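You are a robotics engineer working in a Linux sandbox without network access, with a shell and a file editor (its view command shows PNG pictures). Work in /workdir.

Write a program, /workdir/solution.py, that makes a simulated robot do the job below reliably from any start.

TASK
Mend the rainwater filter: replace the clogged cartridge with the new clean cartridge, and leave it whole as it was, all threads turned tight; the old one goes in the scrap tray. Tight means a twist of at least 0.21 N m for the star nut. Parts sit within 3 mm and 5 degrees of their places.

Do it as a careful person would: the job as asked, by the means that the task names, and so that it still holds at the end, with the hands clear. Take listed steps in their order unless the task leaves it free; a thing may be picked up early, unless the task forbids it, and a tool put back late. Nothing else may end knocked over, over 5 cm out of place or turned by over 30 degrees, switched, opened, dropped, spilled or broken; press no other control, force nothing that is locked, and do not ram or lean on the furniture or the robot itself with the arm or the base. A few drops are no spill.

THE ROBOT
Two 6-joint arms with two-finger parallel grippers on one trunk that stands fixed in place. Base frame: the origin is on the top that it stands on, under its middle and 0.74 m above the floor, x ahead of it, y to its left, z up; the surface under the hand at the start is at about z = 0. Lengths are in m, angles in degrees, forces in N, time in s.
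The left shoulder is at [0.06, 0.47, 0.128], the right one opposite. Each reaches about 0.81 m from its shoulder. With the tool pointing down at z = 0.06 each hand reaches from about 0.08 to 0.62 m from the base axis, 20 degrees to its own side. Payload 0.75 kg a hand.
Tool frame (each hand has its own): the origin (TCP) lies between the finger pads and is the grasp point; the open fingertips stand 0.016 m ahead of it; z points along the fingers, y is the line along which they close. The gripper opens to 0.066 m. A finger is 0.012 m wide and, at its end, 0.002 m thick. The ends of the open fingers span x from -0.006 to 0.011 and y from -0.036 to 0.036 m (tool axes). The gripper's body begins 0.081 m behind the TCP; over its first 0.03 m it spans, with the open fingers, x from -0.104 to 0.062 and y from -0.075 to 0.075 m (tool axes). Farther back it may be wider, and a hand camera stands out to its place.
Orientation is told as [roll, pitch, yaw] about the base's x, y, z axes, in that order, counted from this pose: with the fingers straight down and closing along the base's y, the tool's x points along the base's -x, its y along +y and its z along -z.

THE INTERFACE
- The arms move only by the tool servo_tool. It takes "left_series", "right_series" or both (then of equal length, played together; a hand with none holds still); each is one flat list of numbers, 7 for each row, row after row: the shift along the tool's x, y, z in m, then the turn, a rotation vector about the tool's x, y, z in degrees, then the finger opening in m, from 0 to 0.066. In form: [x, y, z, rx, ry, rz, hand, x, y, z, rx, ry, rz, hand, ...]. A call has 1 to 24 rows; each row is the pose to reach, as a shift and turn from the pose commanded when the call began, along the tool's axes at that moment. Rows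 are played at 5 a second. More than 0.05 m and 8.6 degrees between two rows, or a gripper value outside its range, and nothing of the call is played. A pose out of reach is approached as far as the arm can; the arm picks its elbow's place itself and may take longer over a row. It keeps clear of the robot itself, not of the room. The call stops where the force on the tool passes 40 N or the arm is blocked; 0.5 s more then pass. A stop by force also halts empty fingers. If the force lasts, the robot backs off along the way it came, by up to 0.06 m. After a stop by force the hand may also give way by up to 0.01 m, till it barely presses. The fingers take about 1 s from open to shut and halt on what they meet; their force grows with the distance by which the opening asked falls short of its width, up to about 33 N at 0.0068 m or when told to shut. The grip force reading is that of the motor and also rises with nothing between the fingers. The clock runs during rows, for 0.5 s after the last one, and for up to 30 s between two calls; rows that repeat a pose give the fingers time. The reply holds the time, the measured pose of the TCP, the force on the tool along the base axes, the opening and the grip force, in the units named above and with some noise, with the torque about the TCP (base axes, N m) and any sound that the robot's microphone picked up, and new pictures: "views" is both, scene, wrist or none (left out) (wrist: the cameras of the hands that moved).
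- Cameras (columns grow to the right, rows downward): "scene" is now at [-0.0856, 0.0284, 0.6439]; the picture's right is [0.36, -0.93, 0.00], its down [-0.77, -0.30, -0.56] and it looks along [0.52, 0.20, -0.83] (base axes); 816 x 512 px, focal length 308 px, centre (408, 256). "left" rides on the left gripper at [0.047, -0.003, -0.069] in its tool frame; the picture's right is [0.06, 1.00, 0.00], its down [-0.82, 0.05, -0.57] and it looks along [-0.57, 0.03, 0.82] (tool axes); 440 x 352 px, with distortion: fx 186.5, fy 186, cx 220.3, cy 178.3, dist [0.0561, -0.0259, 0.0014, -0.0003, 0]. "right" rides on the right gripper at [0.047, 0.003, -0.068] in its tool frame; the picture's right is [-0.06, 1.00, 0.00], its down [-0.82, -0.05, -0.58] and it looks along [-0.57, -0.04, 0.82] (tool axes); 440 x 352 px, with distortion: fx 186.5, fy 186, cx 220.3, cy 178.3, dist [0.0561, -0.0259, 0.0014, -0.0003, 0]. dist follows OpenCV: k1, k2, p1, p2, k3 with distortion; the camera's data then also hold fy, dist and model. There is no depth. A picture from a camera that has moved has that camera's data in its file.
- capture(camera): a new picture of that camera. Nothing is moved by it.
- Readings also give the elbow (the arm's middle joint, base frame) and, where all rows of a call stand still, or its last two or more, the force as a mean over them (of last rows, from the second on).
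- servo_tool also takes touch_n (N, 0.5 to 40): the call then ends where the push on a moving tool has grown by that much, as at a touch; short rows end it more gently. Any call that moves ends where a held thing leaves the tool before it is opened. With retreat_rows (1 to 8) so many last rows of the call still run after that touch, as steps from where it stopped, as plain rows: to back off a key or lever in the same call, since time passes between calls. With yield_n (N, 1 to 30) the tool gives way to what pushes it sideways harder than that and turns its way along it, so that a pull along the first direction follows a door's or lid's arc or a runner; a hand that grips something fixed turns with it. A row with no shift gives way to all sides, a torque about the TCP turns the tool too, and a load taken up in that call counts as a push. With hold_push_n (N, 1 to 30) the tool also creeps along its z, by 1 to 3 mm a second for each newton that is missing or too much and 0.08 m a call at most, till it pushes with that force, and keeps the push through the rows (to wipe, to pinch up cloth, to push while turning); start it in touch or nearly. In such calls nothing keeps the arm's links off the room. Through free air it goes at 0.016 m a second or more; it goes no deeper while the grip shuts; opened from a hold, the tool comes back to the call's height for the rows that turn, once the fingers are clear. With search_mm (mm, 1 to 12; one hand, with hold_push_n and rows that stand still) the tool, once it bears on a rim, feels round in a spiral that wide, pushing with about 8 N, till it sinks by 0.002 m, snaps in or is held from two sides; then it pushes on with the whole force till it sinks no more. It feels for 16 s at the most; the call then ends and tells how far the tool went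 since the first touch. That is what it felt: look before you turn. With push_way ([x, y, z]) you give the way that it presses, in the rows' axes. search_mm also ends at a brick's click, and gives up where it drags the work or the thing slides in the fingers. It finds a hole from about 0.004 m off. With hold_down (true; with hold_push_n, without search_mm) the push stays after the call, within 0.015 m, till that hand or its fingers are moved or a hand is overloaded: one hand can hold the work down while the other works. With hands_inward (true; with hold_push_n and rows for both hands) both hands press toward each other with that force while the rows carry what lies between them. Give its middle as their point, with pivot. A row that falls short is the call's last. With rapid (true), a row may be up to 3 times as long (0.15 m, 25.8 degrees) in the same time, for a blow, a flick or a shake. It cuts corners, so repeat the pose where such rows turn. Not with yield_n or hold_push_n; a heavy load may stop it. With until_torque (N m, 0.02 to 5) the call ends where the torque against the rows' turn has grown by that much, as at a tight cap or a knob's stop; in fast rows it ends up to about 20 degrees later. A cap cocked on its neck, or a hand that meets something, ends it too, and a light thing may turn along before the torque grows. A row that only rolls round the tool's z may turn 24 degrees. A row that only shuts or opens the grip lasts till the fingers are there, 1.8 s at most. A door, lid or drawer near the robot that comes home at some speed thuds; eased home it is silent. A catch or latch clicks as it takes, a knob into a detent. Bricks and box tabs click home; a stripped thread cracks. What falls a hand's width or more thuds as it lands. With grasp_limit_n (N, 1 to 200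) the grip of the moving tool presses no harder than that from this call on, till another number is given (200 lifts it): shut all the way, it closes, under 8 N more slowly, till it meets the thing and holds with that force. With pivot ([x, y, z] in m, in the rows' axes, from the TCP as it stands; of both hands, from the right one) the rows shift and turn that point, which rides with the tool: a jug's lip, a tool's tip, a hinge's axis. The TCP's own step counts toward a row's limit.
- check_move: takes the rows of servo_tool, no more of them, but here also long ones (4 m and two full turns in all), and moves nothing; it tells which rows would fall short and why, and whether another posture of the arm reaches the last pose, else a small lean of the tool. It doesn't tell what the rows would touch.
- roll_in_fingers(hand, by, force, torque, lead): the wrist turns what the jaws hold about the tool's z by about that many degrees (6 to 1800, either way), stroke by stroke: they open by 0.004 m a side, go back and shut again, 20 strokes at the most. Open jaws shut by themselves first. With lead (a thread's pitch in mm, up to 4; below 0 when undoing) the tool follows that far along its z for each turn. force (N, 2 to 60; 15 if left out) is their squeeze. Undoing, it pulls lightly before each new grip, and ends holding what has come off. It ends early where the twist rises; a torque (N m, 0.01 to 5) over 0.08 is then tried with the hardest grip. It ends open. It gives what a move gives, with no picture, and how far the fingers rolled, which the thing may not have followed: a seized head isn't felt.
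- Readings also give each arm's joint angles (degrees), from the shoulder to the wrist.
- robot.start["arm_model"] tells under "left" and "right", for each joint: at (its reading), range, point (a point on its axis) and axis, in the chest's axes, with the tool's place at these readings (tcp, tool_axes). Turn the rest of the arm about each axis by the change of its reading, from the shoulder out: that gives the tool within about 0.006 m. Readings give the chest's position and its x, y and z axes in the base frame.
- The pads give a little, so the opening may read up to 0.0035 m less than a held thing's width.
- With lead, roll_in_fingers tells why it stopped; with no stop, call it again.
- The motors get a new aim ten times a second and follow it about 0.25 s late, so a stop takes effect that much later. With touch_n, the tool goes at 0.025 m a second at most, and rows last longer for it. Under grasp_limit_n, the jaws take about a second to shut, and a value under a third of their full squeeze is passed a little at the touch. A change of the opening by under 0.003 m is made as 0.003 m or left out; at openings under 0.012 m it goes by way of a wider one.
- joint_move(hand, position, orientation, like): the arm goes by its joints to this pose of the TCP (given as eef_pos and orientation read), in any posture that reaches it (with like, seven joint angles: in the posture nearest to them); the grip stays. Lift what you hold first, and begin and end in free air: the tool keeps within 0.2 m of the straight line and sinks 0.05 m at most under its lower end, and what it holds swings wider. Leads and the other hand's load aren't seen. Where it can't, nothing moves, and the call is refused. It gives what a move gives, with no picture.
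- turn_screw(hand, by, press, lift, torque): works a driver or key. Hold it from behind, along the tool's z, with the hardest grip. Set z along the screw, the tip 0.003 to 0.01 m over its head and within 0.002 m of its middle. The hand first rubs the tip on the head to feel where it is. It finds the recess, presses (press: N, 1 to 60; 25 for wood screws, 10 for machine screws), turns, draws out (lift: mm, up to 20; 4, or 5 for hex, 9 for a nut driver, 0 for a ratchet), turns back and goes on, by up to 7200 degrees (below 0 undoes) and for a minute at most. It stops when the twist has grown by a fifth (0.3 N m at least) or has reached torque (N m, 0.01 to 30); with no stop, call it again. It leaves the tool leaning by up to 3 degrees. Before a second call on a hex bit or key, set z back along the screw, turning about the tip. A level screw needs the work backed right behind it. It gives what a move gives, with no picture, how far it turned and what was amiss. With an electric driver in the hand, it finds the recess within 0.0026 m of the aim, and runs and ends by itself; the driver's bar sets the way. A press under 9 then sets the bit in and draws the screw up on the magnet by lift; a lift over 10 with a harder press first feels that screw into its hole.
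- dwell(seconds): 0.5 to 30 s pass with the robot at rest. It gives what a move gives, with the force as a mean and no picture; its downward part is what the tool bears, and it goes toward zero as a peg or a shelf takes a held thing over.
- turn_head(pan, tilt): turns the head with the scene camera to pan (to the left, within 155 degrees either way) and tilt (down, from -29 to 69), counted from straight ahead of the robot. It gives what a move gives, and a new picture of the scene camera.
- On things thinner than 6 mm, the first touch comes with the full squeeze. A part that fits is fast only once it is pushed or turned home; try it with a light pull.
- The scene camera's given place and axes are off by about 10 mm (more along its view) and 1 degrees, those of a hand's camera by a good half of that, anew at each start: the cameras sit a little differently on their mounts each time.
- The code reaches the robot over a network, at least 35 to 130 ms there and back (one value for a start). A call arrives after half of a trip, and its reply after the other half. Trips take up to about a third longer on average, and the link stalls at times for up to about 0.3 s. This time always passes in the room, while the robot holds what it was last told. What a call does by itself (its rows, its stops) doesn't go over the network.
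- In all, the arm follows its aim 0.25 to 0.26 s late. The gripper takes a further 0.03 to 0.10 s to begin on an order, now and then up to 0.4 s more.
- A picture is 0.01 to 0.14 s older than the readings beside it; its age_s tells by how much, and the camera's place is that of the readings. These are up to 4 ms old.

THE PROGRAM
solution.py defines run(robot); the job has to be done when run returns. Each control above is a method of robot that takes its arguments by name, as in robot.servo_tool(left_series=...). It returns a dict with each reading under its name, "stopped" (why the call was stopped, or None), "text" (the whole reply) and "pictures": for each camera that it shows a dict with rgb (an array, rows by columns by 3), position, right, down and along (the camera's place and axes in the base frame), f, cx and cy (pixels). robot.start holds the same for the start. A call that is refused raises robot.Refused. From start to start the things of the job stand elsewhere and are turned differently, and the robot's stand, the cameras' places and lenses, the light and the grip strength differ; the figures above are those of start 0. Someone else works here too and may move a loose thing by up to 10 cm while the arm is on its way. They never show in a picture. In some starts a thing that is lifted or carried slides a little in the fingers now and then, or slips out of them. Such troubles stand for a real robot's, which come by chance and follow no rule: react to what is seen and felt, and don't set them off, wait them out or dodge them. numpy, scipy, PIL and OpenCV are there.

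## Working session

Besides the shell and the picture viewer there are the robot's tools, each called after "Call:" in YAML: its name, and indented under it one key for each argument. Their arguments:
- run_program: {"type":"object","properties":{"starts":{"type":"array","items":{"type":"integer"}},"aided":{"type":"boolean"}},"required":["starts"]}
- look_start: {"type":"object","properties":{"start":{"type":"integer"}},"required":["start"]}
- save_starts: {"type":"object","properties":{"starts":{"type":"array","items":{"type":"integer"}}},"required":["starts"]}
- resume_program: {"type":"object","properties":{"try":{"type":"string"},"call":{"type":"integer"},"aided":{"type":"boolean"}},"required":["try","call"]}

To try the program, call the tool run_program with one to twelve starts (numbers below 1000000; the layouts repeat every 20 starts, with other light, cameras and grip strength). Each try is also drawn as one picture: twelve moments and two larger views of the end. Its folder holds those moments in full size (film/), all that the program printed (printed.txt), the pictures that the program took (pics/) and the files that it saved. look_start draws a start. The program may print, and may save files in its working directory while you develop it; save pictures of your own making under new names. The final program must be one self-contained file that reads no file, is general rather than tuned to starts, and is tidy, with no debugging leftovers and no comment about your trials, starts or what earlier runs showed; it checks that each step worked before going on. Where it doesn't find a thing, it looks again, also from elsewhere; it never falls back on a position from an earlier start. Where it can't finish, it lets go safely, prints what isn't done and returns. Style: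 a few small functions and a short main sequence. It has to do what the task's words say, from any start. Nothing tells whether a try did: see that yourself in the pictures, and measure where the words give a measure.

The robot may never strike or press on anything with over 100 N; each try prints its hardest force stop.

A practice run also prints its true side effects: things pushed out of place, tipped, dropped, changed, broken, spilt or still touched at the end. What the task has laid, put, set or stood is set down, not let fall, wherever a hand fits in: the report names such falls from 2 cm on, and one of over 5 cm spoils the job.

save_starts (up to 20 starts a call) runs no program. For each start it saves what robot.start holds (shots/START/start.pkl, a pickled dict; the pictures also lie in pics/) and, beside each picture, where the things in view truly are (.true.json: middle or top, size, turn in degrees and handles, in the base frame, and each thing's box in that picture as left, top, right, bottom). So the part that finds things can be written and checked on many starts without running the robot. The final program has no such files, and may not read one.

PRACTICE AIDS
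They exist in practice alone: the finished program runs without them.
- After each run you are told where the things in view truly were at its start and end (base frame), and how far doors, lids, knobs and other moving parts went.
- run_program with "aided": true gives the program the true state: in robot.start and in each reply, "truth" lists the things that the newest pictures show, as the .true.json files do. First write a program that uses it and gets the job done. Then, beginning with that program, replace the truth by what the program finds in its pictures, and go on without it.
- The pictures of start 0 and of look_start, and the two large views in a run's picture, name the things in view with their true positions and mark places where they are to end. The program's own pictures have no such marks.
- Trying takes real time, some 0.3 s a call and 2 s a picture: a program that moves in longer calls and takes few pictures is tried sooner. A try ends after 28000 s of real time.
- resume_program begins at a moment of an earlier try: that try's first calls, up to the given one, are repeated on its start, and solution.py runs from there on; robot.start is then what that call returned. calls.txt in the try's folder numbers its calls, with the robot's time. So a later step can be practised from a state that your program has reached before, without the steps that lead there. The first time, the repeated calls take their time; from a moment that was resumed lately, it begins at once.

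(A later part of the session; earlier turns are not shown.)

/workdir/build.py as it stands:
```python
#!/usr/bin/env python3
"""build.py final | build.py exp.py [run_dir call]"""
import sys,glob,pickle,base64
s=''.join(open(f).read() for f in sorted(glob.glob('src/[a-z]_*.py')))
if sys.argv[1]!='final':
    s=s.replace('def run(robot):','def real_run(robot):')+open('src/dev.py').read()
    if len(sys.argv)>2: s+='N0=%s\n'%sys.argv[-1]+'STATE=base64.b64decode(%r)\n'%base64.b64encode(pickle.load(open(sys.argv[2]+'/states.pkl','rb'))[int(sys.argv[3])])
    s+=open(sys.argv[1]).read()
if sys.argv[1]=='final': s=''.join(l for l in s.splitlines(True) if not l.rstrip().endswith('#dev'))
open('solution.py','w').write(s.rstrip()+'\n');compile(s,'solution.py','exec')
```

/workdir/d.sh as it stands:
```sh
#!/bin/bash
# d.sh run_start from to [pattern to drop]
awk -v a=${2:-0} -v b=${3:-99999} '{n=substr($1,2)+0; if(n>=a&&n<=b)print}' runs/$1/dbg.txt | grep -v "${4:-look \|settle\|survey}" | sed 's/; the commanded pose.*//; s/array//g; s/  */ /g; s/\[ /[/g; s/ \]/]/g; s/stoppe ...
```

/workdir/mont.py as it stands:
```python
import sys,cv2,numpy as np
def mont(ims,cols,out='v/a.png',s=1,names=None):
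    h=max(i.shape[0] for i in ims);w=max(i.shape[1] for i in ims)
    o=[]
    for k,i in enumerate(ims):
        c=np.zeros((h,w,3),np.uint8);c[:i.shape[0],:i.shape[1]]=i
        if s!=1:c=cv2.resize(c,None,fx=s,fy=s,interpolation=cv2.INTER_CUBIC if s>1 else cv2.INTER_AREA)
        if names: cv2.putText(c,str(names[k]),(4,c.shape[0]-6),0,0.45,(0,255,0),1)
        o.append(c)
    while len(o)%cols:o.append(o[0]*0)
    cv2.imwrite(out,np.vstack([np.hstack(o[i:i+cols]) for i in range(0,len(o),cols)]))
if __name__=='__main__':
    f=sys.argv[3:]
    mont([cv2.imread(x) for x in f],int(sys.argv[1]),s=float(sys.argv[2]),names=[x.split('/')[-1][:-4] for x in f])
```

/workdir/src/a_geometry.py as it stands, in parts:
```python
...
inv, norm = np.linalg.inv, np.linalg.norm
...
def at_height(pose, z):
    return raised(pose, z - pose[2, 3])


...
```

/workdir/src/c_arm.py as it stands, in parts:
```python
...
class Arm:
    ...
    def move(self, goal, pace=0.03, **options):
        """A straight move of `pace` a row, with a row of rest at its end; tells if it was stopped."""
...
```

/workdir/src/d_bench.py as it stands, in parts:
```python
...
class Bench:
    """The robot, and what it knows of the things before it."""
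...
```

```bash
cd /workdir && ./d.sh 012_start5 0 330 | head -150; ls runs/012_start5 | head -80
```

```text
[5 9.5] filter 0.951 285 [172.72 -11.26] 0.237 [-3.37 -8.77 -6.63 0.79 -0.31 -0.]
[5 9.5] travel left [216.6 430.6 320.7] [189.08 269.93] [161.56 109.25 242.] [320.7 242. 242.] 1.13
[16 22.9] calibrate (np.float64(0.9349112426035503), 169, ([0.09, -0.66, -0.52, -0. , 0.22, 0.06]))
[18 27.8] calibrate (np.float64(0.8698630136986302), 146, ([0.14, -0.17, 0.32, -0.11, -0.15, -0.13]))
[18 27.8] travel left [161.46 108.99 219.82] [190.83 269.49] [220.19 429.99 318.2] [219.82 219.82 318.2] 1.08
[20 33.7] travel right [215.5 -429.5 322.5] [188.53 -280.53] [161.56 -131.57 242.] [322.5 242. 242.] 1.11
[31 45.1] calibrate (np.float64(0.9006622516556292), 151, ([0.13, 0. , 0.12, 0.24, -0.09, 0.09]))
[33 49.9] calibrate (np.float64(0.9520958083832335), 167, ([-0.22, -0.26, 0.48, 0.12, 0.21, -0.2]))
[33 49.9] travel right [161.39 -130.89 221.05] [190.7 -280.45] [220.01 -430.01 318.2] [221.05 221.05 318.2] 1.07
[36 55.5] found scrap tray [161.51 241.68 0.] [([0.159, 0.232, 0.018], -116.0, 0)]
[37 56.7] found clean cartridge [42.59 -98.77 78.66] [([0.04, -0.107, 0.039], 143.0, 0)]
[37 56.7] checkpoint
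[38 58.0] travel left [218.36 430.03 318.72] [195.37 250.39] [172.38 70.74 197.] [318.72 197. 197.] 1.07
[41 65.7] merit left nut [0.95] 56
[41 65.7] nut [-0.08 0.08 -0.22 0.14 0.04 0.2]
[77 141.9] tug 0.00332 [0.8, 1.2, -28.7]
[85 156.4] tug 0.213 [-0.5, 2.8, -26.8]
[92 169.5] tug 0.107 [-1.7, 0.7, -25.6]
[99 182.8] tug 4.61 [0.0, -1.4, -4.3]
[100 182.8] merit left nut [0.93] 28
[100 182.8] hold left nut (([-0.79, -0.67, -0.82, -0.17, 0.18, -0.72]), ([172.41, 71.28, 169.03, 0.02, 0.48, -122.38])) [([0.17, 0.063, 0.155], 147.0, 0), ([0.17, -0.102, 0.143], -90.0, 0)]
[102 185.2] merit left nut [1.] 28
[102 185.2] hold left nut (([0.13, 0.18, -0.23, -0.02, 0.02, -0.45]), ([172.42, 71.96, 199.48, -0.05, 0.31, -122.85])) [([0.17, 0.063, 0.186], 147.0, 0), ([0.17, -0.102, 0.143], -90.0, 0)]
[102 185.2] travel left [171.82 71.13 198.58] [320. 160.] [349.58 170.94 62.1] [198.58 186.14 62.1] 0.651
[105 191.3] merit left nut [0.75 0.68 0.79 0.61 0.58 0.39 0.35 0.75 0.29 0.64] 28
[105 191.3] hold left nut (([-0.79, 1.7 , 1.78, -0.43, -0.21, -0.27]), ([350.47, 170.99, 66.46, -0.81, 0.61, 117.14])) [([0.351, 0.162, 0.052], 28.0, 1), ([0.17, -0.102, 0.143], -90.0, 0)]
[107 193.3] merit left nut [1.] 28
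[107 193.3] hold left nut (([0.67, -1.47, -1.5 , 0.3 , 0.19, 0.05]), ([351.05, 169.36, 41.85, 0.72, 0.01, 117.23])) [([0.351, 0.162, 0.029], 28.0, 0), ([0.17, -0.102, 0.143], -90.0, 0)]
[108 193.3] >  ['row 6 (left hand): touch
[111 198.3] standing left nut (([0. , 1.07, -0.59, 0.04, -0.07, 0.9]), ([350.5 , 170.26, 32.41])) [([0.35, 0.162, 0.019], 28.0, 0), ([0.17, -0.102, 0.143], -90.0, 0)]
[111 198.3] checkpoint
[111 198.3] travel left [349.83 171.22 79.08] [285.01 300.6] [220.19 429.99 318.2] [79.08 100.02 318.2] 0.787
[115 205.1] travel right [219.53 -431.04 317.95] [196.29 -262.15] [173.06 -93.26 197.] [317.95 209.04 197.] 1.06
[118 209.8] merit right nut [0.86] 56
[118 209.8] nut [0.14 -0.05 -0.21 -0.23 0.03 -0.49]
[154 282.9] tug 0.303 [0.6, -0.9, -27.7]
[162 297.1] tug 0.344 [0.4, 0.6, -28.4]
[169 309.4] tug 0.232 [0.2, -0.6, -31.6]
[176 322.1] tug 7.91 [1.2, 0.6, -4.5]
[177 322.1] merit right nut [0.79 0.59 0.82 0.41 0.71 0.36 0.36 0.28 0.34 0.47] 28
[177 322.1] hold right nut (([-0.73, 0.1 , -0.95, -0.18, -0. , -2.75]), ([171.25, -92.97, 172.19, -0.27, -0.37, -127.47])) [([0.35, 0.162, 0.019], 28.0, 0), ([0.168, -0.101, 0.158], 139.0, 0)]
[179 324.7] merit right nut [0.77 0.75 0.59 0.74 0.54 0.41 0.41 0.38 0.45 0.38] 26
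[179 324.7] hold right nut (([1.7 , 0.1 , 1.27, -0.05, 0.68, -1.09]), ([172.82, -92.66, 205.14, -1.14, -0.11, -128.51])) [([0.35, 0.162, 0.019], 28.0, 0), ([0.168, -0.101, 0.19], 140.0, 0)]
[179 324.7] travel right [172.21 -92.67 201.31] [100. -260.] [100.3 -259.52 59.16] [201.31 183.29 60.16] 0.628
[182 331.7] merit right nut [1.] 28
[182 331.7] hold right nut (([0.9 , 1.49, -1.52, -0.55, 0.5 , -0.86]), ([99.48, -257.92, 63.89, 0.39, 0.77, 110.38])) [([0.35, 0.162, 0.019], 28.0, 0), ([0.096, -0.266, 0.05], 19.0, 0)]
[184 333.5] merit right nut [1.] 28
[184 333.5] hold right nut (([0.03, 0.01, -0.08, -0.08, 0.07, -0.28]), ([98.83, -259.41, 45.13, 0.28, 0.16, 110.89])) [([0.35, 0.162, 0.019], 28.0, 0), ([0.096, -0.267, 0.031], 20.0, 0)]
[185 333.5] >  ['row 7 (right hand): touch
[188 338.5] standing right nut (([0.13, -0.6 , 0.32, 0.02, -0.02, -1.09]), ([100.25, -260.05, 33.32])) [([0.35, 0.162, 0.019], 28.0, 0), ([0.097, -0.268, 0.019], 21.0, 0)]
[188 338.5] checkpoint
[188 338.5] travel right [98.81 -260.44 80.36] [120. -280.] [220.01 -430.01 318.2] [80.36 209. 318.2] 0.817
[191 343.9] seek right nut 1 [0.84 0.6 0.82 0.58]
[191 343.9] grip cover right 0 -76
[191 343.9] travel right [219.21 -431.73 320.17] [195.97 -221.49] [172.72 -11.26 188.] [320.17 209.51 188.] 1.14
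[194 349.4] merit cover [0.95] 103
[194 349.4] standing cover (([0.27, 0.18, 0.27, -0.26, 0.54, -0.05]), ([172.99, -11.07, 143.27])) [([0.17, -0.02, 0.095], -90.0, 0)]
[198 354.5] merit cover [0.96] 81
[198 354.5] hold cover (([-0.33, -0.21, -0.43, 0.03, -0.43, 0.06]), ([172.94, -11.23, 143. , -0.19, 0.02, 0.18])) [([0.17, -0.02, 0.095], -90.0, 0)]
[200 359.2] merit cover [0.99] 85
[200 359.2] hold cover (([-0.04, -0.12, 0.06, 0.16, -0.04, 0.05]), ([172.11, -12.08, 228.85, -0.59, 0.62, -0.06])) [([0.169, -0.021, 0.181], -90.0, 1)]
[200 359.2] travel right [172.5 -12.06 228.22] [140. -180.] [139.6 -190.03 126.37] [251.15 251.15 180.29] 0.864
[206 369.7] merit cover [0.93] 85
[206 369.7] hold cover (([-0.05, 0.12, 0.04, -0.12, -0.1 , 0.02]), ([141.32, -190.06, 126.25, -0.35, 0.26, 179.93])) [([0.138, -0.199, 0.078], 90.0, 0)]
[208 371.5] merit cover [0.91] 85
[208 371.5] hold cover (([0. , 0.01, -0.02, -0.02, -0.04, 0.03]), ([140.14, -190.04, 108.85, 0.31, -0.41, -179.98])) [([0.137, -0.199, 0.06], 90.0, 0)]
[209 371.5] >  ['row 7 (right hand): touch
[212 376.5] seek cover 3 [0.7 0.44 0.48 0.47 0.61 0.59 0.57 0.64 0.53 0.59 0.59 0.57 0.18 0.21 0.13 0.16 0.16 0.15 0.17 0.12 0.32 0.15 0.16 0.13 0.25 0.23 0.2 0.22 0.15 0.27 0.23 0.17 0.25 0.26 0.19 0.18]
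[212 376.5] standing cover (([-0.98, 0.08, -0.25, -0.42, -0.99, -0.54]), ([138.18, -188.84, 96.75])) [([0.136, -0.198, 0.049], 90.0, 0)]
[212 376.5] checkpoint
[212 376.5] travel right [138.23 -189.95 146.71] [160. -260.] [220.01 -430.01 318.2] [146.71 210.25 318.2] 0.929
[215 386.0] seek right nut 2 [0.78 0.82 0.78 0.4 0.77 0.77 0.49 0.48]
[215 386.0] grip strainer right 0 -0.96
[215 386.0] travel right [219.01 -430.46 320.95] [195.87 -220.86] [172.72 -11.26 162.] [320.95 209.64 170.21] 1.12
[219 392.6] merit strainer [0.96] 84
[219 392.6] standing strainer (([-0.1 , 0.4 , 0.19, -0.78, -0.18, -0.01]), ([172.62, -10.86, 117.19])) [([0.17, -0.02, 0.076], -90.0, 0)]
[225 401.9] merit strainer [0.96] 55
[225 401.9] hold strainer (([0.02, 0.16, -0.44, 0.28, -0.21, -0.]), ([173.12, -10.81, 116.7 , -0.52, -0.44, 0.15])) [([0.171, -0.02, 0.076], -90.0, 0)]
[227 406.1] merit strainer [0.95] 55
[227 406.1] hold strainer (([-0.02, 0. , -0.45, 0.41, -0.17, -0.]), ([172.88, -10.97, 191.36, -0.31, -0.53, 0.37])) [([0.171, -0.021, 0.15], -92.0, 0)]
[227 406.1] travel right [172.95 -11.21 192.02] [300. -80.] [320.01 -90.26 111.66] [193.81 193.81 111.66] 0.666
[230 409.6] merit strainer [0.95] 56
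[230 409.6] hold strainer (([0. , -0.03, 0.03, 0.1 , 0.21, 0.03]), ([320.23, -89.32, 111.61, 0.27, 0.28, -14.5])) [([0.317, -0.099, 0.071], -107.0, 0)]
[232 411.4] merit strainer [0.95] 56
[232 411.4] hold strainer (([0.03, -0.08, -0. , 0.14, -0.02, 0.01]), ([320.28, -90.87, 92.6 , 0.13, 0.12, -14.55])) [([0.317, -0.1, 0.052], -107.0, 0)]
[233 411.4] >  ['row 8 (right hand): touch
[236 416.8] standing strainer (([0.59, -0.04, -0.68, -0.12, -0.11, -0.62]), ([319.67, -91.87, 80.32])) [([0.316, -0.102, 0.04], -107.0, 0)]
[236 416.8] checkpoint
[236 416.8] travel right [319.35 -91.53 130.82] [240. -160.] [220.01 -430.01 318.2] [130.82 222.24 318.2] 1.05
[240 423.7] seek cover 1 [0.8 0.68 0.58 0.71 0.62 0.68 0.51 0.64 0.6 0.7 0.63 0.59]
[240 423.7] seek right nut 2 [0.82 0.79 0.83 0.56 0.68 0.7 0.6 0.58]
[240 423.7] grip clogged cartridge left 0 32.1
[240 423.7] travel left [218.22 430.2 320.04] [240. 60.] [172.72 -11.26 138.] [320.04 138. 138.] 1.06
[243 430.4] merit clogged cartridge [0.91] 94
[243 430.4] standing clogged cartridge (([-0.51, 0. , 1.38, 0.54, -0.29, 0.52]), ([172.21, -11.25, 94.38])) [([0.17, -0.02, 0.053], -90.0, 0)]
[247 435.4] merit clogged cartridge [0.68 0.45 0.61 0.34 0.39 0.59 0.48 0.56 0.37 0.63] 57
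[247 435.4] hold clogged cartridge (([-0.49, -0.64, 0.57, -0.6 , -0.43, -0.06]), ([172.09, -11.52, 94.48, -0.06, -0.75, 0.84])) [([0.17, -0.021, 0.053], -90.0, 1)]
[249 438.8] merit clogged cartridge [0.67 0.51 0.7 0.48 0.34 0.58 0.63 0.67 0.44 0.55] 85
[249 438.8] hold clogged cartridge (([-0.37, 0.31, -1.3 , -0.62, -0.83, 0.13]), ([171.82, -11.49, 139.03, 0.1 , -1.39, 0.9])) [([0.17, -0.02, 0.099], -90.0, 1)]
[249 438.8] travel left [171.83 -11.77 136.89] [240. 60.] [161.35 241.44 135.87] [142.82 142.82 142.33] 0.725
[254 445.0] merit clogged cartridge [0.89] 84
[254 445.0] hold clogged cartridge (([0.12, -1.1 , 0.43, 1.19, 0.39, 0.04]), ([161.32, 241.66, 142.52, 0.54, 0.2 , -26.43])) [([0.159, 0.234, 0.102], -117.0, 1)]
[255 445.0] tray 23.0 42.0
[255 445.0] travel left [161.06 242.51 139.93] [190.63 336.25] [220.19 429.99 318.2] [139.93 139.93 318.2] 0.795
[258 450.6] found scrap tray [161.96 241.22 0.] [([0.159, 0.232, 0.018], -116.0, 0)]
[258 450.6] travel left [221.58 432.28 316.75] [191.63 337.16] [161.68 242.03 135.43] [316.75 135.43 135.43] 0.787
[261 454.8] merit clogged cartridge [0.95] 84
[261 454.8] hold clogged cartridge (([0.01, 0.08, -4.21, 0.17, -0.06, 0.09]), ([162.19, 241.64, 131.24, 0.37, 0.18, -26.08])) [([0.16, 0.234, 0.09], -116.0, 1)]
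[262 454.8] tray 24.57129 42.0
[262 454.8] travel left [161.91 242.36 132.84] [191.05 336.18] [220.19 429.99 318.2] [135.84 135.84 318.2] 0.786
[265 460.3] found scrap tray [161.79 241.28 0.] [([0.159, 0.232, 0.018], -116.0, 0)]
[265 460.3] travel left [220.62 430.96 316.03] [191.06 336.49] [161.5 242.02 139.63] [316.03 139.63 139.63] 0.793
[268 464.5] merit clogged cartridge [0.93] 84
[268 464.5] hold clogged cartridge (([0. , -0.01, 0.04, 0.02, -0. , 0.08]), ([160.63, 239.31, 135.19, 0.26, -0.02, -26.13])) [([0.159, 0.231, 0.094], -117.0, 1)]
[269 464.5] tray 25.0 43.0
[269 464.5] travel left [160.38 240.06 136.78] [190.29 335.02] [220.19 429.99 318.2] [136.78 136.78 318.2] 0.791
[272 470.1] found scrap tray [161.94 241.47 0.] [([0.159, 0.232, 0.018], -116.0, 0)]
[272 470.1] travel left [219.84 429.17 316.96] [190.74 335.7] [161.65 242.23 139.59] [316.96 139.59 139.59] 0.792
[275 474.2] merit clogged cartridge [0.94] 84
[275 474.2] hold clogged cartridge (([0.01, -0.07, -0.24, 0.08, 0. , 0.08]), ([161.48, 241.71, 134.66, 0.48, 0.34, -26.09])) [([0.159, 0.234, 0.094], -117.0, 1)]
[276 474.2] tray 22.0625 43.0
[276 474.2] travel left [161.21 242.53 136.5] [190.7 336.26] [220.19 429.99 318.2] [136.5 136.5 318.2] 0.788
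[279 479.6] found scrap tray [161.89 241.52 0.] [([0.159, 0.232, 0.018], -116.0, 0)]
[279 479.6] MISHAP the tray is not where it seemed [([0.22, 0.421, 0.275], -59.0, 1)]
[279 479.6] travel left [220.18 430. 317.48] [249.66 430.1] [279.13 430.2 110.83] [317.48 110.83 110.83] 0.598
[282 483.0] merit clogged cartridge [0.77 0.67 0.64 0.29 0.22 0.59 0.59 0.67 0.17 0.74] 84
[282 483.0] hold clogged cartridge (([-0.01, 0.22, -0.49, -0.17, -0.34, 0.03]), ([280.74, 430.28, 108.1 , -0.2 , -0.15, 31.29])) [([0.279, 0.42, 0.068], -59.0, 1)]
[284 485.1] merit clogged cartridge [0.69 0.73 0.68 0.2 0.32 0.63 0.53 0.65 0.14 0.73] 84
[284 485.1] hold clogged cartridge (([-0.07, 0.03, -0.08, -0.03, -0.09, 0.02]), ([280.56, 430.6 , 90.5 , 0.25, -0.03, 31.38])) [([0.279, 0.421, 0.05], -59.0, 1)]
[285 485.1] >  ['row 7 (left hand): touch
[288 490.3] seek clogged cartridge 1 [0.8]
[288 490.3] standing clogged cartridge (([-0.94, 0.72, 0.34, 0.22, -0.64, 1.32]), ([280.04, 430.65, 79.34])) [([0.279, 0.42, 0.039], -59.0, 0)]
[288 490.3] travel left [279.37 431.38 131.02] [249.78 430.68] [220.19 429.99 318.2] [131.02 131.02 318.2] 0.639
[291 494.8] seek cover 1 [0.83 0.67 0.6 0.68 0.57 0.69 0.57 0.69 0.58 0.72 0.64 0.58]
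[291 494.8] seek right nut 2 [0.7 0.77 0.73 0.45 0.42 0.75 0.51 0.47]
[291 494.8] grip clogged cartridge left 0 -2.1
[291 494.8] travel left [219.18 430.29 319.17] [249.61 430.47] [280.04 430.65 124.34] [319.17 124.34 124.34] 0.629
[294 499.5] seek clogged cartridge 2 [0.82 0.08]
[294 499.5] standing clogged cartridge (([-0.39, -0.32, 0.25, -0.06, -0. , 2.1]), ([279.66, 430.33, 79.58])) [([0.279, 0.42, 0.039], -59.0, 0)]
[298 504.8] merit clogged cartridge [0.76 0.79 0.64 0.33 0.4 0.65 0.67 0.51 0.18 0.5] 85
[298 504.8] hold clogged cartridge (([0.5 , 0.23, 0.09, 0.33, 0.21, 0.08]), ([280.15, 430.57, 79.68, 0.37, -0.58, 34.93])) [([0.279, 0.421, 0.039], -59.0, 0)]
[300 507.0] merit clogged cartridge [0.68 0.68 0.7 0.25 0.24 0.5 0.51 0.49 0.27 0.54] 85
[300 507.0] hold clogged cartridge (([-0.07, 0.02, -0.27, -0.26, -0.61, 0.]), ([279.24, 431.26, 99.89, -0.1 , -1.29, 34.74])) [([0.279, 0.422, 0.059], -59.0, 0)]
[300 507.0] travel left [278.67 431.2 99.18] [260. 400.] [161.56 242. 137.3] [99.18 133.88 137.3] 0.593
[303 511.2] merit clogged cartridge [0.93] 85
[303 511.2] hold clogged cartridge (([-0.14, -0.06, 0.44, 0.25, 0.11, 0.04]), ([161.41, 239.57, 138.95, 0.01, 0.02, -26.02])) [([0.159, 0.231, 0.098], -120.0, 1)]
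[304 511.2] tray 24.0 43.0
[304 511.2] travel left [161.24 240.1 137.82] [190.72 335.05] [220.19 429.99 318.2] [137.82 137.82 318.2] 0.793
[307 516.7] found scrap tray [162.09 241.15 0.] [([0.159, 0.232, 0.018], -116.0, 0)]
[307 516.7] travel left [220.94 432.4 317.66] [191.42 337.05] [161.9 241.69 136.86] [317.66 136.86 136.86] 0.791
calls.txt
dbg.txt
film
film.png
log.pkl
m0038.jpg
m0115.jpg
m0191.jpg
m0215.jpg
m0240.jpg
m0291.jpg
o0041.jpg
o0100.jpg
o0102.jpg
o0105.jpg
o0107.jpg
o0111.jpg
o0118.jpg
o0177.jpg
o0179.jpg
o0182.jpg
o0184.jpg
o0188.jpg
o0194.jpg
o0198.jpg
o0200.jpg
o0206.jpg
o0208.jpg
o0212.jpg
o0219.jpg
o0225.jpg
o0227.jpg
o0230.jpg
o0232.jpg
o0236.jpg
o0243.jpg
o0247.jpg
o0249.jpg
o0254.jpg
o0255.jpg
o0261.jpg
o0262.jpg
o0268.jpg
o0269.jpg
o0275.jpg
o0276.jpg
o0282.jpg
o0284.jpg
o0288.jpg
o0294.jpg
o0298.jpg
o0300.jpg
o0303.jpg
o0304.jpg
o0310.jpg
o0311.jpg
o0317.jpg
o0318.jpg
o0324.jpg
o0325.jpg
o0339.jpg
o0342.jpg
o0345.jpg
o0350.jpg
o0353.jpg
o0356.jpg
pics
printed.txt
shots.pkl
solution.py
states.pkl
```

View /workdir/runs/012_start5/o0255.jpg

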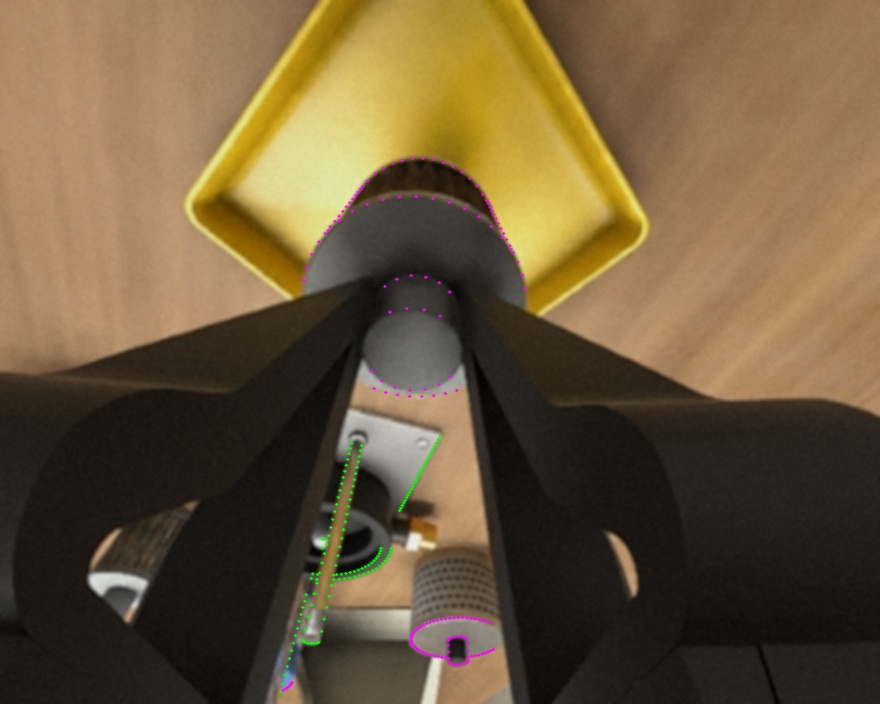

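```bash
cd /workdir && cat > mv.py <<'E'
"""mv.py run name : when did the truth of a thing change"""
import sys,pickle,numpy as np
st,log=pickle.load(open(f'runs/{sys.argv[1]}/log.pkl','rb'))
last={}
for n,(k,a,o) in enumerate([('s',{},st)]+log):
    for t in o.get('truth') or []:
        if any(x in t['name'] for x in sys.argv[2:]):
            c=np.array(t.get('centre'));key=t['name']
            if key not in last or np.linalg.norm(c-last[key])>0.004:
                print(n,k,key,c,t['yaw'],t.get('tilt'));last[key]=c
E
python mv.py 012_start5 leafl tray clean; for s in 1 7 11; do echo $s; python mv.py 012_start$s leafl tray clean | head -8; done; ./d.sh 012_start5 326 400 | cut -c1-200 | tail -32
```

```text
0 s clean cartridge [ 0.04  -0.107  0.039] 143.0 0
0 s scrap tray [0.159 0.232 0.018] -116.0 0
0 s leaflet [ 0.335 -0.387  0.133] -75.0 0
237 servo_tool leaflet [ 0.32  -0.413  0.133] -72.0 0
1
0 s clean cartridge [ 0.161 -0.222  0.039] -77.0 0
0 s leaflet [ 0.424 -0.306  0.133] -81.0 0
0 s scrap tray [0.267 0.209 0.018] -64.0 0
7
0 s clean cartridge [ 0.336 -0.282  0.039] -78.0 0
0 s leaflet [ 0.546 -0.372  0.133] -81.0 0
0 s scrap tray [0.382 0.201 0.018] -125.0 0
283 servo_tool clean cartridge [ 0.336 -0.283  0.058] -78.0 0
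285 servo_tool clean cartridge [ 0.334 -0.283  0.076] -78.0 0
286 servo_tool clean cartridge [ 0.4   -0.158  0.102] -68.0 1
287 servo_tool clean cartridge [ 0.319 -0.067  0.101] -59.0 0
289 servo_tool clean cartridge [ 0.32  -0.07   0.095] -59.0 0
11
0 s clean cartridge [ 0.282 -0.194  0.039] 179.0 0
0 s leaflet [ 0.513 -0.12   0.133] -90.0 0
0 s scrap tray [0.349 0.353 0.018] -101.0 0
276 servo_tool clean cartridge [ 0.282 -0.195  0.059] 176.0 0
278 servo_tool clean cartridge [ 0.282 -0.195  0.076] 176.0 0
279 servo_tool clean cartridge [0.346 0.004 0.1  ] 179.0 1
280 servo_tool clean cartridge [0.267 0.081 0.1  ] -180.0 1
281 servo_tool clean cartridge [0.271 0.08  0.098] -180.0 1
[328 545.7] found scrap tray [161.77 241.22 0.] [([0.159, 0.232, 0.018], -116.0, 0)]
[328 545.7] MISHAP the tray is not where it seemed [([0.22, 0.421, 0.277], -61.0, 1)]
[328 545.7] travel left [220.38 430.49 317.98] [304.9 385.42] [389.41 340.36 109.88] [317.98 109.88 109.88] 0.729
[329 545.7] >  ['heard: thud', 'row 9 (left hand): the held thing left the tool
[329 548.4] MISHAP the clogged cartridge slipped out of the fingers [([0.232, 0.405, 0.028], -110.0, 90)]
[331 551.5] travel left [304.51 385.51 157.62] [262.35 407.75] [220.19 429.99 318.2] [157.62 157.62 318.2] 0.729
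[334 555.8] seek clogged cartridge 5 [0.29 0.34 0.46]
[335 557.4] seek clogged cartridge 5 [0.29 0.36 0.25]
[336 559.2] seek clogged cartridge 5 [0.38 0.33 0.38]
[336 559.2] travel left [218.49 430.46 319.7] [261.97 407.58] [305.45 384.69 280.] [319.7 280. 280.] 0.978
[339 562.0] seek clogged cartridge 5 [0.38 0.15 0.35]
[339 562.0] travel left [305.33 384.08 278.63] [305.39 384.39] [305.45 384.69 280.] [278.63 278.63 280.] 0.838
[342 567.2] seek clogged cartridge 5 [0.3 0.32 0.28]
[342 567.2] travel left [304.03 386.45 281.62] [304.74 385.57] [305.45 384.69 280.] [281.62 280. 280.] 0.844
[345 575.6] seek clogged cartridge 5 [0.42 0.13 0.42]
[345 575.6] travel left [302.65 383.36 281.44] [261.42 406.67] [220.19 429.99 318.2] [281.44 281.44 318.2] 0.976
[347 581.2] travel right [217.54 -430.41 319.61] [199.5 -238.76] [181.45 -47.1 280.] [319.61 280. 280.] 1.26
[350 585.6] seek clogged cartridge 5 [0.39 0.14 0.3]
[350 585.6] travel right [180.67 -44.86 280.09] [181.06 -45.98] [181.45 -47.1 280.] [280.09 280. 280.] 0.842
[353 590.9] seek clogged cartridge 2 [0.36 0.38]
[353 590.9] travel right [179.76 -47.9 277.95] [180.61 -47.5] [181.45 -47.1 280.] [277.95 277.95 280.] 0.838
[356 599.3] seek clogged cartridge 2 [0.33 0.31]
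[356 599.3] travel right [182.08 -48.01 280.02] [201.04 -239.01] [220.01 -430.01 318.2] [280.02 280.02 318.2] 1.26
[359 605.1] STOPPED the clogged cartridge is not to be seen
```

```bash
cd /workdir && python - <<'E'
import json
T=json.load(open('shots/5/pics/000_scene.true.json'))
for t in T['things']: print({k:v for k,v in t.items() if k!='box'})
E
python mont.py 1 0.75 runs/012_start5/m0038.jpg runs/012_start5/m0191.jpg runs/012_start5/m0240.jpg
```

```text
{'name': 'clean cartridge', 'centre': [0.04, -0.107, 0.039], 'size': [0.056, 0.056, 0.078], 'yaw': 143.0, 'tilt': 0, 'foot_top_z': [0.0, 0.078]}
{'name': 'filter cover', 'centre': [0.17, -0.02, 0.095], 'size': [0.19, 0.106, 0.098], 'yaw': -90.0, 'tilt': 0, 'foot_top_z': [0.046, 0.144]}
{'name': 'star nut', 'centre': [0.17, 0.062, 0.143], 'size': [0.031, 0.031, 0.038], 'yaw': -90.0, 'tilt': 0, 'foot_top_z': [0.124, 0.162]}
{'name': 'star nut', 'centre': [0.17, -0.102, 0.143], 'size': [0.031, 0.031, 0.038], 'yaw': -90.0, 'tilt': 0, 'foot_top_z': [0.124, 0.162]}
{'name': 'scrap', 'top': [0.159, 0.232, 0.004], 'size': [0.144, 0.144], 'yaw': -116.0}
{'name': 'scrap tray', 'centre': [0.159, 0.232, 0.018], 'size': [0.15, 0.15, 0.035], 'yaw': -116.0, 'tilt': 0, 'foot_top_z': [0.0, 0.035]}
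{'name': 'leaflet', 'centre': [0.335, -0.387, 0.133], 'size': [0.42, 0.193, 0.265], 'yaw': -75.0, 'tilt': 0, 'foot_top_z': [0.0, 0.265]}
```

View /workdir/v/a.png

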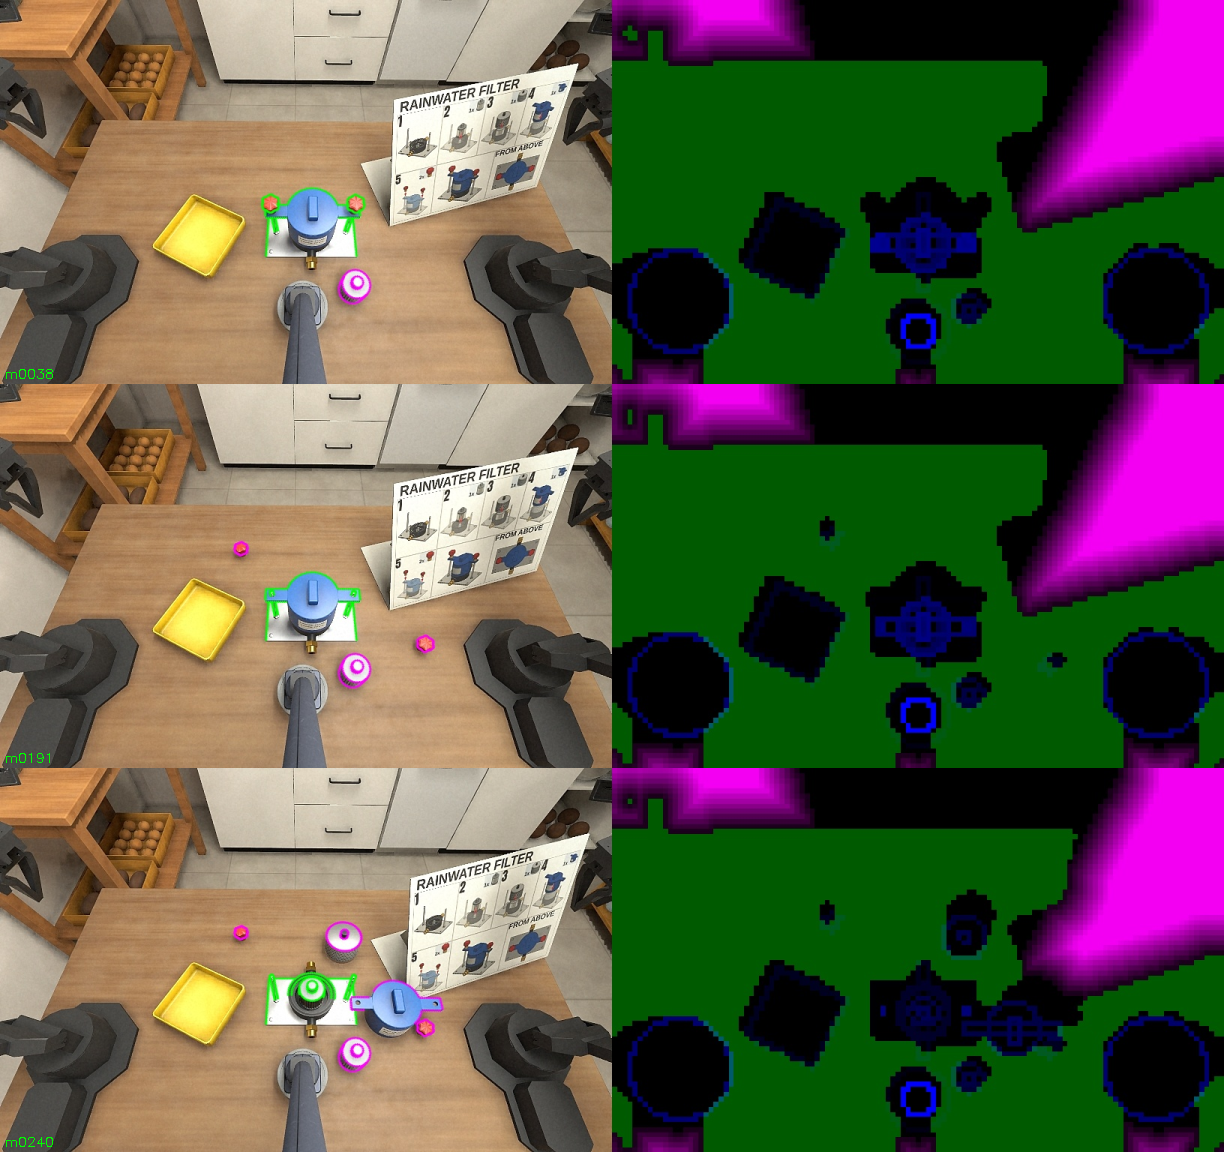

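```bash
cd /workdir
cat > e9.py <<'E'
def experiment(robot):
    b = Bench(robot)
    for arm in b.arms:
        arm.move(at_height(arm.pose, 0.32))
        arm.move(arm.rest)
    r = robot.turn_head(pan=0, tilt=60)
    pickle.dump(r, open('ov.pkl', 'wb'))
E
./build.py e9.py
```

```text
(no output)
```

Call:
run_program:
  starts: [0,1,2,3,4,5,6,7,8,9]
  aided: true

```text
start 0: the program ran to its end; ended at 10 s after 5 calls; force stops 0; side effects: none; picture: runs/013_start0/film.png
truly, at the start (base frame, m): clean cartridge middle [0.246, -0.156, 0.039], turned 179.0 degrees; filter cover middle [0.27, 0.03, 0.095], turned -90.0 degrees; star nut middle [0.27, 0.112, 0.143], turned -90.0 degrees; star nut middle [0.27, -0.052, 0.143], turned -90.0 degrees; scrap top [0.344, 0.344, 0.004], turned -69.0 degrees; leaflet middle [0.491, -0.23, 0.133], turned -86.0 degrees; scrap tray middle [0.344, 0.344, 0.018], turned -69.0 degrees
truly, at the end (base frame, m): clean cartridge middle [0.246, -0.156, 0.039], turned 179.0 degrees; filter cover middle [0.27, 0.03, 0.095], turned -90.0 degrees; star nut middle [0.27, 0.112, 0.143], turned -90.0 degrees; star nut middle [0.27, -0.052, 0.143], turned -90.0 degrees; scrap top [0.344, 0.344, 0.004], turned -69.0 degrees; scrap tray middle [0.344, 0.344, 0.018], turned -69.0 degrees; leaflet middle [0.491, -0.23, 0.133], turned -86.0 degrees

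start 1: the program ran to its end; ended at 9 s after 5 calls; force stops 0; side effects: none; picture: runs/013_start1/film.png
truly, at the start (base frame, m): clean cartridge middle [0.161, -0.222, 0.039], turned -77.0 degrees; filter cover middle [0.22, -0.02, 0.095], turned -90.0 degrees; star nut middle [0.22, 0.062, 0.143], turned -90.0 degrees; star nut middle [0.22, -0.102, 0.143], turned -90.0 degrees; scrap top [0.267, 0.209, 0.004], turned -64.0 degrees; leaflet middle [0.424, -0.306, 0.133], turned -81.0 degrees; scrap tray middle [0.267, 0.209, 0.018], turned -64.0 degrees
truly, at the end (base frame, m): clean cartridge middle [0.161, -0.222, 0.039], turned -77.0 degrees; filter cover middle [0.22, -0.02, 0.095], turned -90.0 degrees; star nut middle [0.22, 0.062, 0.143], turned -90.0 degrees; star nut middle [0.22, -0.102, 0.143], turned -90.0 degrees; scrap top [0.267, 0.209, 0.004], turned -64.0 degrees; leaflet middle [0.424, -0.306, 0.133], turned -81.0 degrees; scrap tray middle [0.267, 0.209, 0.018], turned -64.0 degrees

start 2: the program ran to its end; ended at 7 s after 5 calls; force stops 0; side effects: none; picture: runs/013_start2/film.png
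truly, at the start (base frame, m): clean cartridge middle [0.316, -0.127, 0.039], turned 168.0 degrees; filter cover middle [0.27, 0.08, 0.095], turned -90.0 degrees; star nut middle [0.27, 0.162, 0.143], turned -90.0 degrees; star nut middle [0.27, -0.002, 0.143], turned -90.0 degrees; scrap top [0.27, 0.302, 0.004], turned -73.0 degrees; scrap tray middle [0.27, 0.302, 0.018], turned -73.0 degrees
truly, at the end (base frame, m): clean cartridge middle [0.316, -0.127, 0.039], turned 168.0 degrees; filter cover middle [0.27, 0.08, 0.095], turned -90.0 degrees; star nut middle [0.27, 0.162, 0.143], turned -90.0 degrees; star nut middle [0.27, -0.002, 0.143], turned -90.0 degrees; scrap top [0.27, 0.302, 0.004], turned -73.0 degrees; scrap tray middle [0.27, 0.302, 0.018], turned -73.0 degrees

start 3: the program ran to its end; ended at 8 s after 5 calls; force stops 0; side effects: none; picture: runs/013_start3/film.png
truly, at the start (base frame, m): clean cartridge middle [0.147, -0.268, 0.039], turned -3.0 degrees; filter cover middle [0.17, -0.07, 0.095], turned -90.0 degrees; star nut middle [0.17, 0.012, 0.143], turned -90.0 degrees; star nut middle [0.17, -0.152, 0.143], turned -90.0 degrees; scrap top [0.295, 0.147, 0.004], turned -53.0 degrees; leaflet middle [0.366, -0.272, 0.133], turned -95.0 degrees; scrap tray middle [0.295, 0.147, 0.018], turned -53.0 degrees
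truly, at the end (base frame, m): clean cartridge middle [0.147, -0.268, 0.039], turned -3.0 degrees; filter cover middle [0.17, -0.07, 0.095], turned -90.0 degrees; star nut middle [0.17, 0.012, 0.143], turned -90.0 degrees; star nut middle [0.17, -0.152, 0.143], turned -90.0 degrees; scrap top [0.295, 0.147, 0.004], turned -53.0 degrees; leaflet middle [0.366, -0.272, 0.133], turned -95.0 degrees; scrap tray middle [0.295, 0.147, 0.018], turned -53.0 degrees

start 4: the program ran to its end; ended at 9 s after 5 calls; force stops 0; side effects: none; picture: runs/013_start4/film.png
truly, at the start (base frame, m): clean cartridge middle [0.283, -0.297, 0.039], turned 180.0 degrees; filter cover middle [0.27, -0.02, 0.095], turned -90.0 degrees; star nut middle [0.27, 0.062, 0.143], turned -90.0 degrees; star nut middle [0.27, -0.102, 0.143], turned -90.0 degrees; scrap top [0.241, 0.234, 0.004], turned -85.0 degrees; leaflet middle [0.463, -0.346, 0.133], turned -86.0 degrees; scrap tray middle [0.241, 0.234, 0.018], turned -85.0 degrees
truly, at the end (base frame, m): clean cartridge middle [0.283, -0.297, 0.039], turned 180.0 degrees; filter cover middle [0.27, -0.02, 0.095], turned -90.0 degrees; star nut middle [0.27, 0.062, 0.143], turned -90.0 degrees; star nut middle [0.27, -0.102, 0.143], turned -90.0 degrees; scrap top [0.241, 0.234, 0.004], turned -85.0 degrees; leaflet middle [0.463, -0.346, 0.133], turned -86.0 degrees; scrap tray middle [0.241, 0.234, 0.018], turned -85.0 degrees

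start 5: the program ran to its end; ended at 9 s after 5 calls; force stops 0; side effects: none; picture: runs/013_start5/film.png
truly, at the start (base frame, m): clean cartridge middle [0.04, -0.107, 0.039], turned 143.0 degrees; filter cover middle [0.17, -0.02, 0.095], turned -90.0 degrees; star nut middle [0.17, 0.062, 0.143], turned -90.0 degrees; star nut middle [0.17, -0.102, 0.143], turned -90.0 degrees; scrap top [0.159, 0.232, 0.004], turned -116.0 degrees; scrap tray middle [0.159, 0.232, 0.018], turned -116.0 degrees; leaflet middle [0.335, -0.387, 0.133], turned -75.0 degrees
truly, at the end (base frame, m): clean cartridge middle [0.04, -0.107, 0.039], turned 143.0 degrees; filter cover middle [0.17, -0.02, 0.095], turned -90.0 degrees; star nut middle [0.17, 0.062, 0.143], turned -90.0 degrees; star nut middle [0.17, -0.102, 0.143], turned -90.0 degrees; scrap top [0.159, 0.232, 0.004], turned -116.0 degrees; leaflet middle [0.335, -0.387, 0.133], turned -75.0 degrees; scrap tray middle [0.159, 0.232, 0.018], turned -116.0 degrees

start 6: the program ran to its end; ended at 8 s after 5 calls; force stops 0; side effects: none; picture: runs/013_start6/film.png
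truly, at the start (base frame, m): clean cartridge middle [0.182, -0.273, 0.039], turned -100.0 degrees; filter cover middle [0.17, -0.07, 0.095], turned -90.0 degrees; star nut middle [0.17, 0.012, 0.143], turned -90.0 degrees; star nut middle [0.17, -0.152, 0.143], turned -90.0 degrees; scrap top [0.137, 0.18, 0.004], turned -112.0 degrees; leaflet middle [0.383, -0.295, 0.133], turned -81.0 degrees
truly, at the end (base frame, m): clean cartridge middle [0.182, -0.273, 0.039], turned -100.0 degrees; filter cover middle [0.17, -0.07, 0.095], turned -90.0 degrees; star nut middle [0.17, 0.012, 0.143], turned -90.0 degrees; star nut middle [0.17, -0.152, 0.143], turned -90.0 degrees; scrap top [0.137, 0.18, 0.004], turned -112.0 degrees; leaflet middle [0.383, -0.295, 0.133], turned -81.0 degrees; scrap tray middle [0.137, 0.18, 0.018], turned -112.0 degrees

start 7: the program ran to its end; ended at 7 s after 5 calls; force stops 0; side effects: none; picture: runs/013_start7/film.png
truly, at the start (base frame, m): clean cartridge middle [0.336, -0.282, 0.039], turned -78.0 degrees; filter cover middle [0.32, -0.07, 0.095], turned -90.0 degrees; star nut middle [0.32, 0.012, 0.143], turned -90.0 degrees; star nut middle [0.32, -0.152, 0.143], turned -90.0 degrees; scrap top [0.382, 0.201, 0.004], turned -125.0 degrees; leaflet middle [0.546, -0.372, 0.133], turned -81.0 degrees; scrap tray middle [0.382, 0.201, 0.018], turned -125.0 degrees
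truly, at the end (base frame, m): clean cartridge middle [0.336, -0.282, 0.039], turned -78.0 degrees; filter cover middle [0.32, -0.07, 0.095], turned -90.0 degrees; star nut middle [0.32, 0.012, 0.143], turned -90.0 degrees; star nut middle [0.32, -0.152, 0.143], turned -90.0 degrees; scrap top [0.382, 0.201, 0.004], turned -125.0 degrees; leaflet middle [0.546, -0.372, 0.133], turned -81.0 degrees; scrap tray middle [0.382, 0.201, 0.018], turned -125.0 degrees

start 8: the program ran to its end; ended at 9 s after 5 calls; force stops 0; side effects: none; picture: runs/013_start8/film.png
truly, at the start (base frame, m): clean cartridge middle [0.182, -0.143, 0.039], turned -51.0 degrees; filter cover middle [0.32, -0.07, 0.095], turned -90.0 degrees; star nut middle [0.32, 0.012, 0.143], turned -90.0 degrees; star nut middle [0.32, -0.152, 0.143], turned -90.0 degrees; scrap top [0.251, 0.167, 0.004], turned -92.0 degrees; scrap tray middle [0.251, 0.167, 0.018], turned -92.0 degrees; leaflet middle [0.542, -0.256, 0.133], turned -95.0 degrees
truly, at the end (base frame, m): clean cartridge middle [0.182, -0.143, 0.039], turned -51.0 degrees; filter cover middle [0.32, -0.07, 0.095], turned -90.0 degrees; star nut middle [0.32, 0.012, 0.143], turned -90.0 degrees; star nut middle [0.32, -0.152, 0.143], turned -90.0 degrees; scrap top [0.251, 0.167, 0.004], turned -92.0 degrees; scrap tray middle [0.251, 0.167, 0.018], turned -92.0 degrees; leaflet middle [0.542, -0.256, 0.133], turned -95.0 degrees

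start 9: the program ran to its end; ended at 8 s after 5 calls; force stops 0; side effects: none; picture: runs/013_start9/film.png
truly, at the start (base frame, m): clean cartridge middle [0.26, -0.235, 0.039], turned -76.0 degrees; filter cover middle [0.17, -0.07, 0.095], turned -90.0 degrees; star nut middle [0.17, 0.012, 0.143], turned -90.0 degrees; star nut middle [0.17, -0.152, 0.143], turned -90.0 degrees; scrap top [0.07, 0.219, 0.004], turned -130.0 degrees; leaflet middle [0.424, -0.342, 0.133], turned -92.0 degrees
truly, at the end (base frame, m): clean cartridge middle [0.26, -0.235, 0.039], turned -76.0 degrees; filter cover middle [0.17, -0.07, 0.095], turned -90.0 degrees; star nut middle [0.17, 0.012, 0.143], turned -90.0 degrees; star nut middle [0.17, -0.152, 0.143], turned -90.0 degrees; scrap top [0.07, 0.219, 0.004], turned -130.0 degrees; leaflet middle [0.424, -0.342, 0.133], turned -92.0 degrees; scrap tray middle [0.07, 0.219, 0.018], turned -130.0 degrees
```

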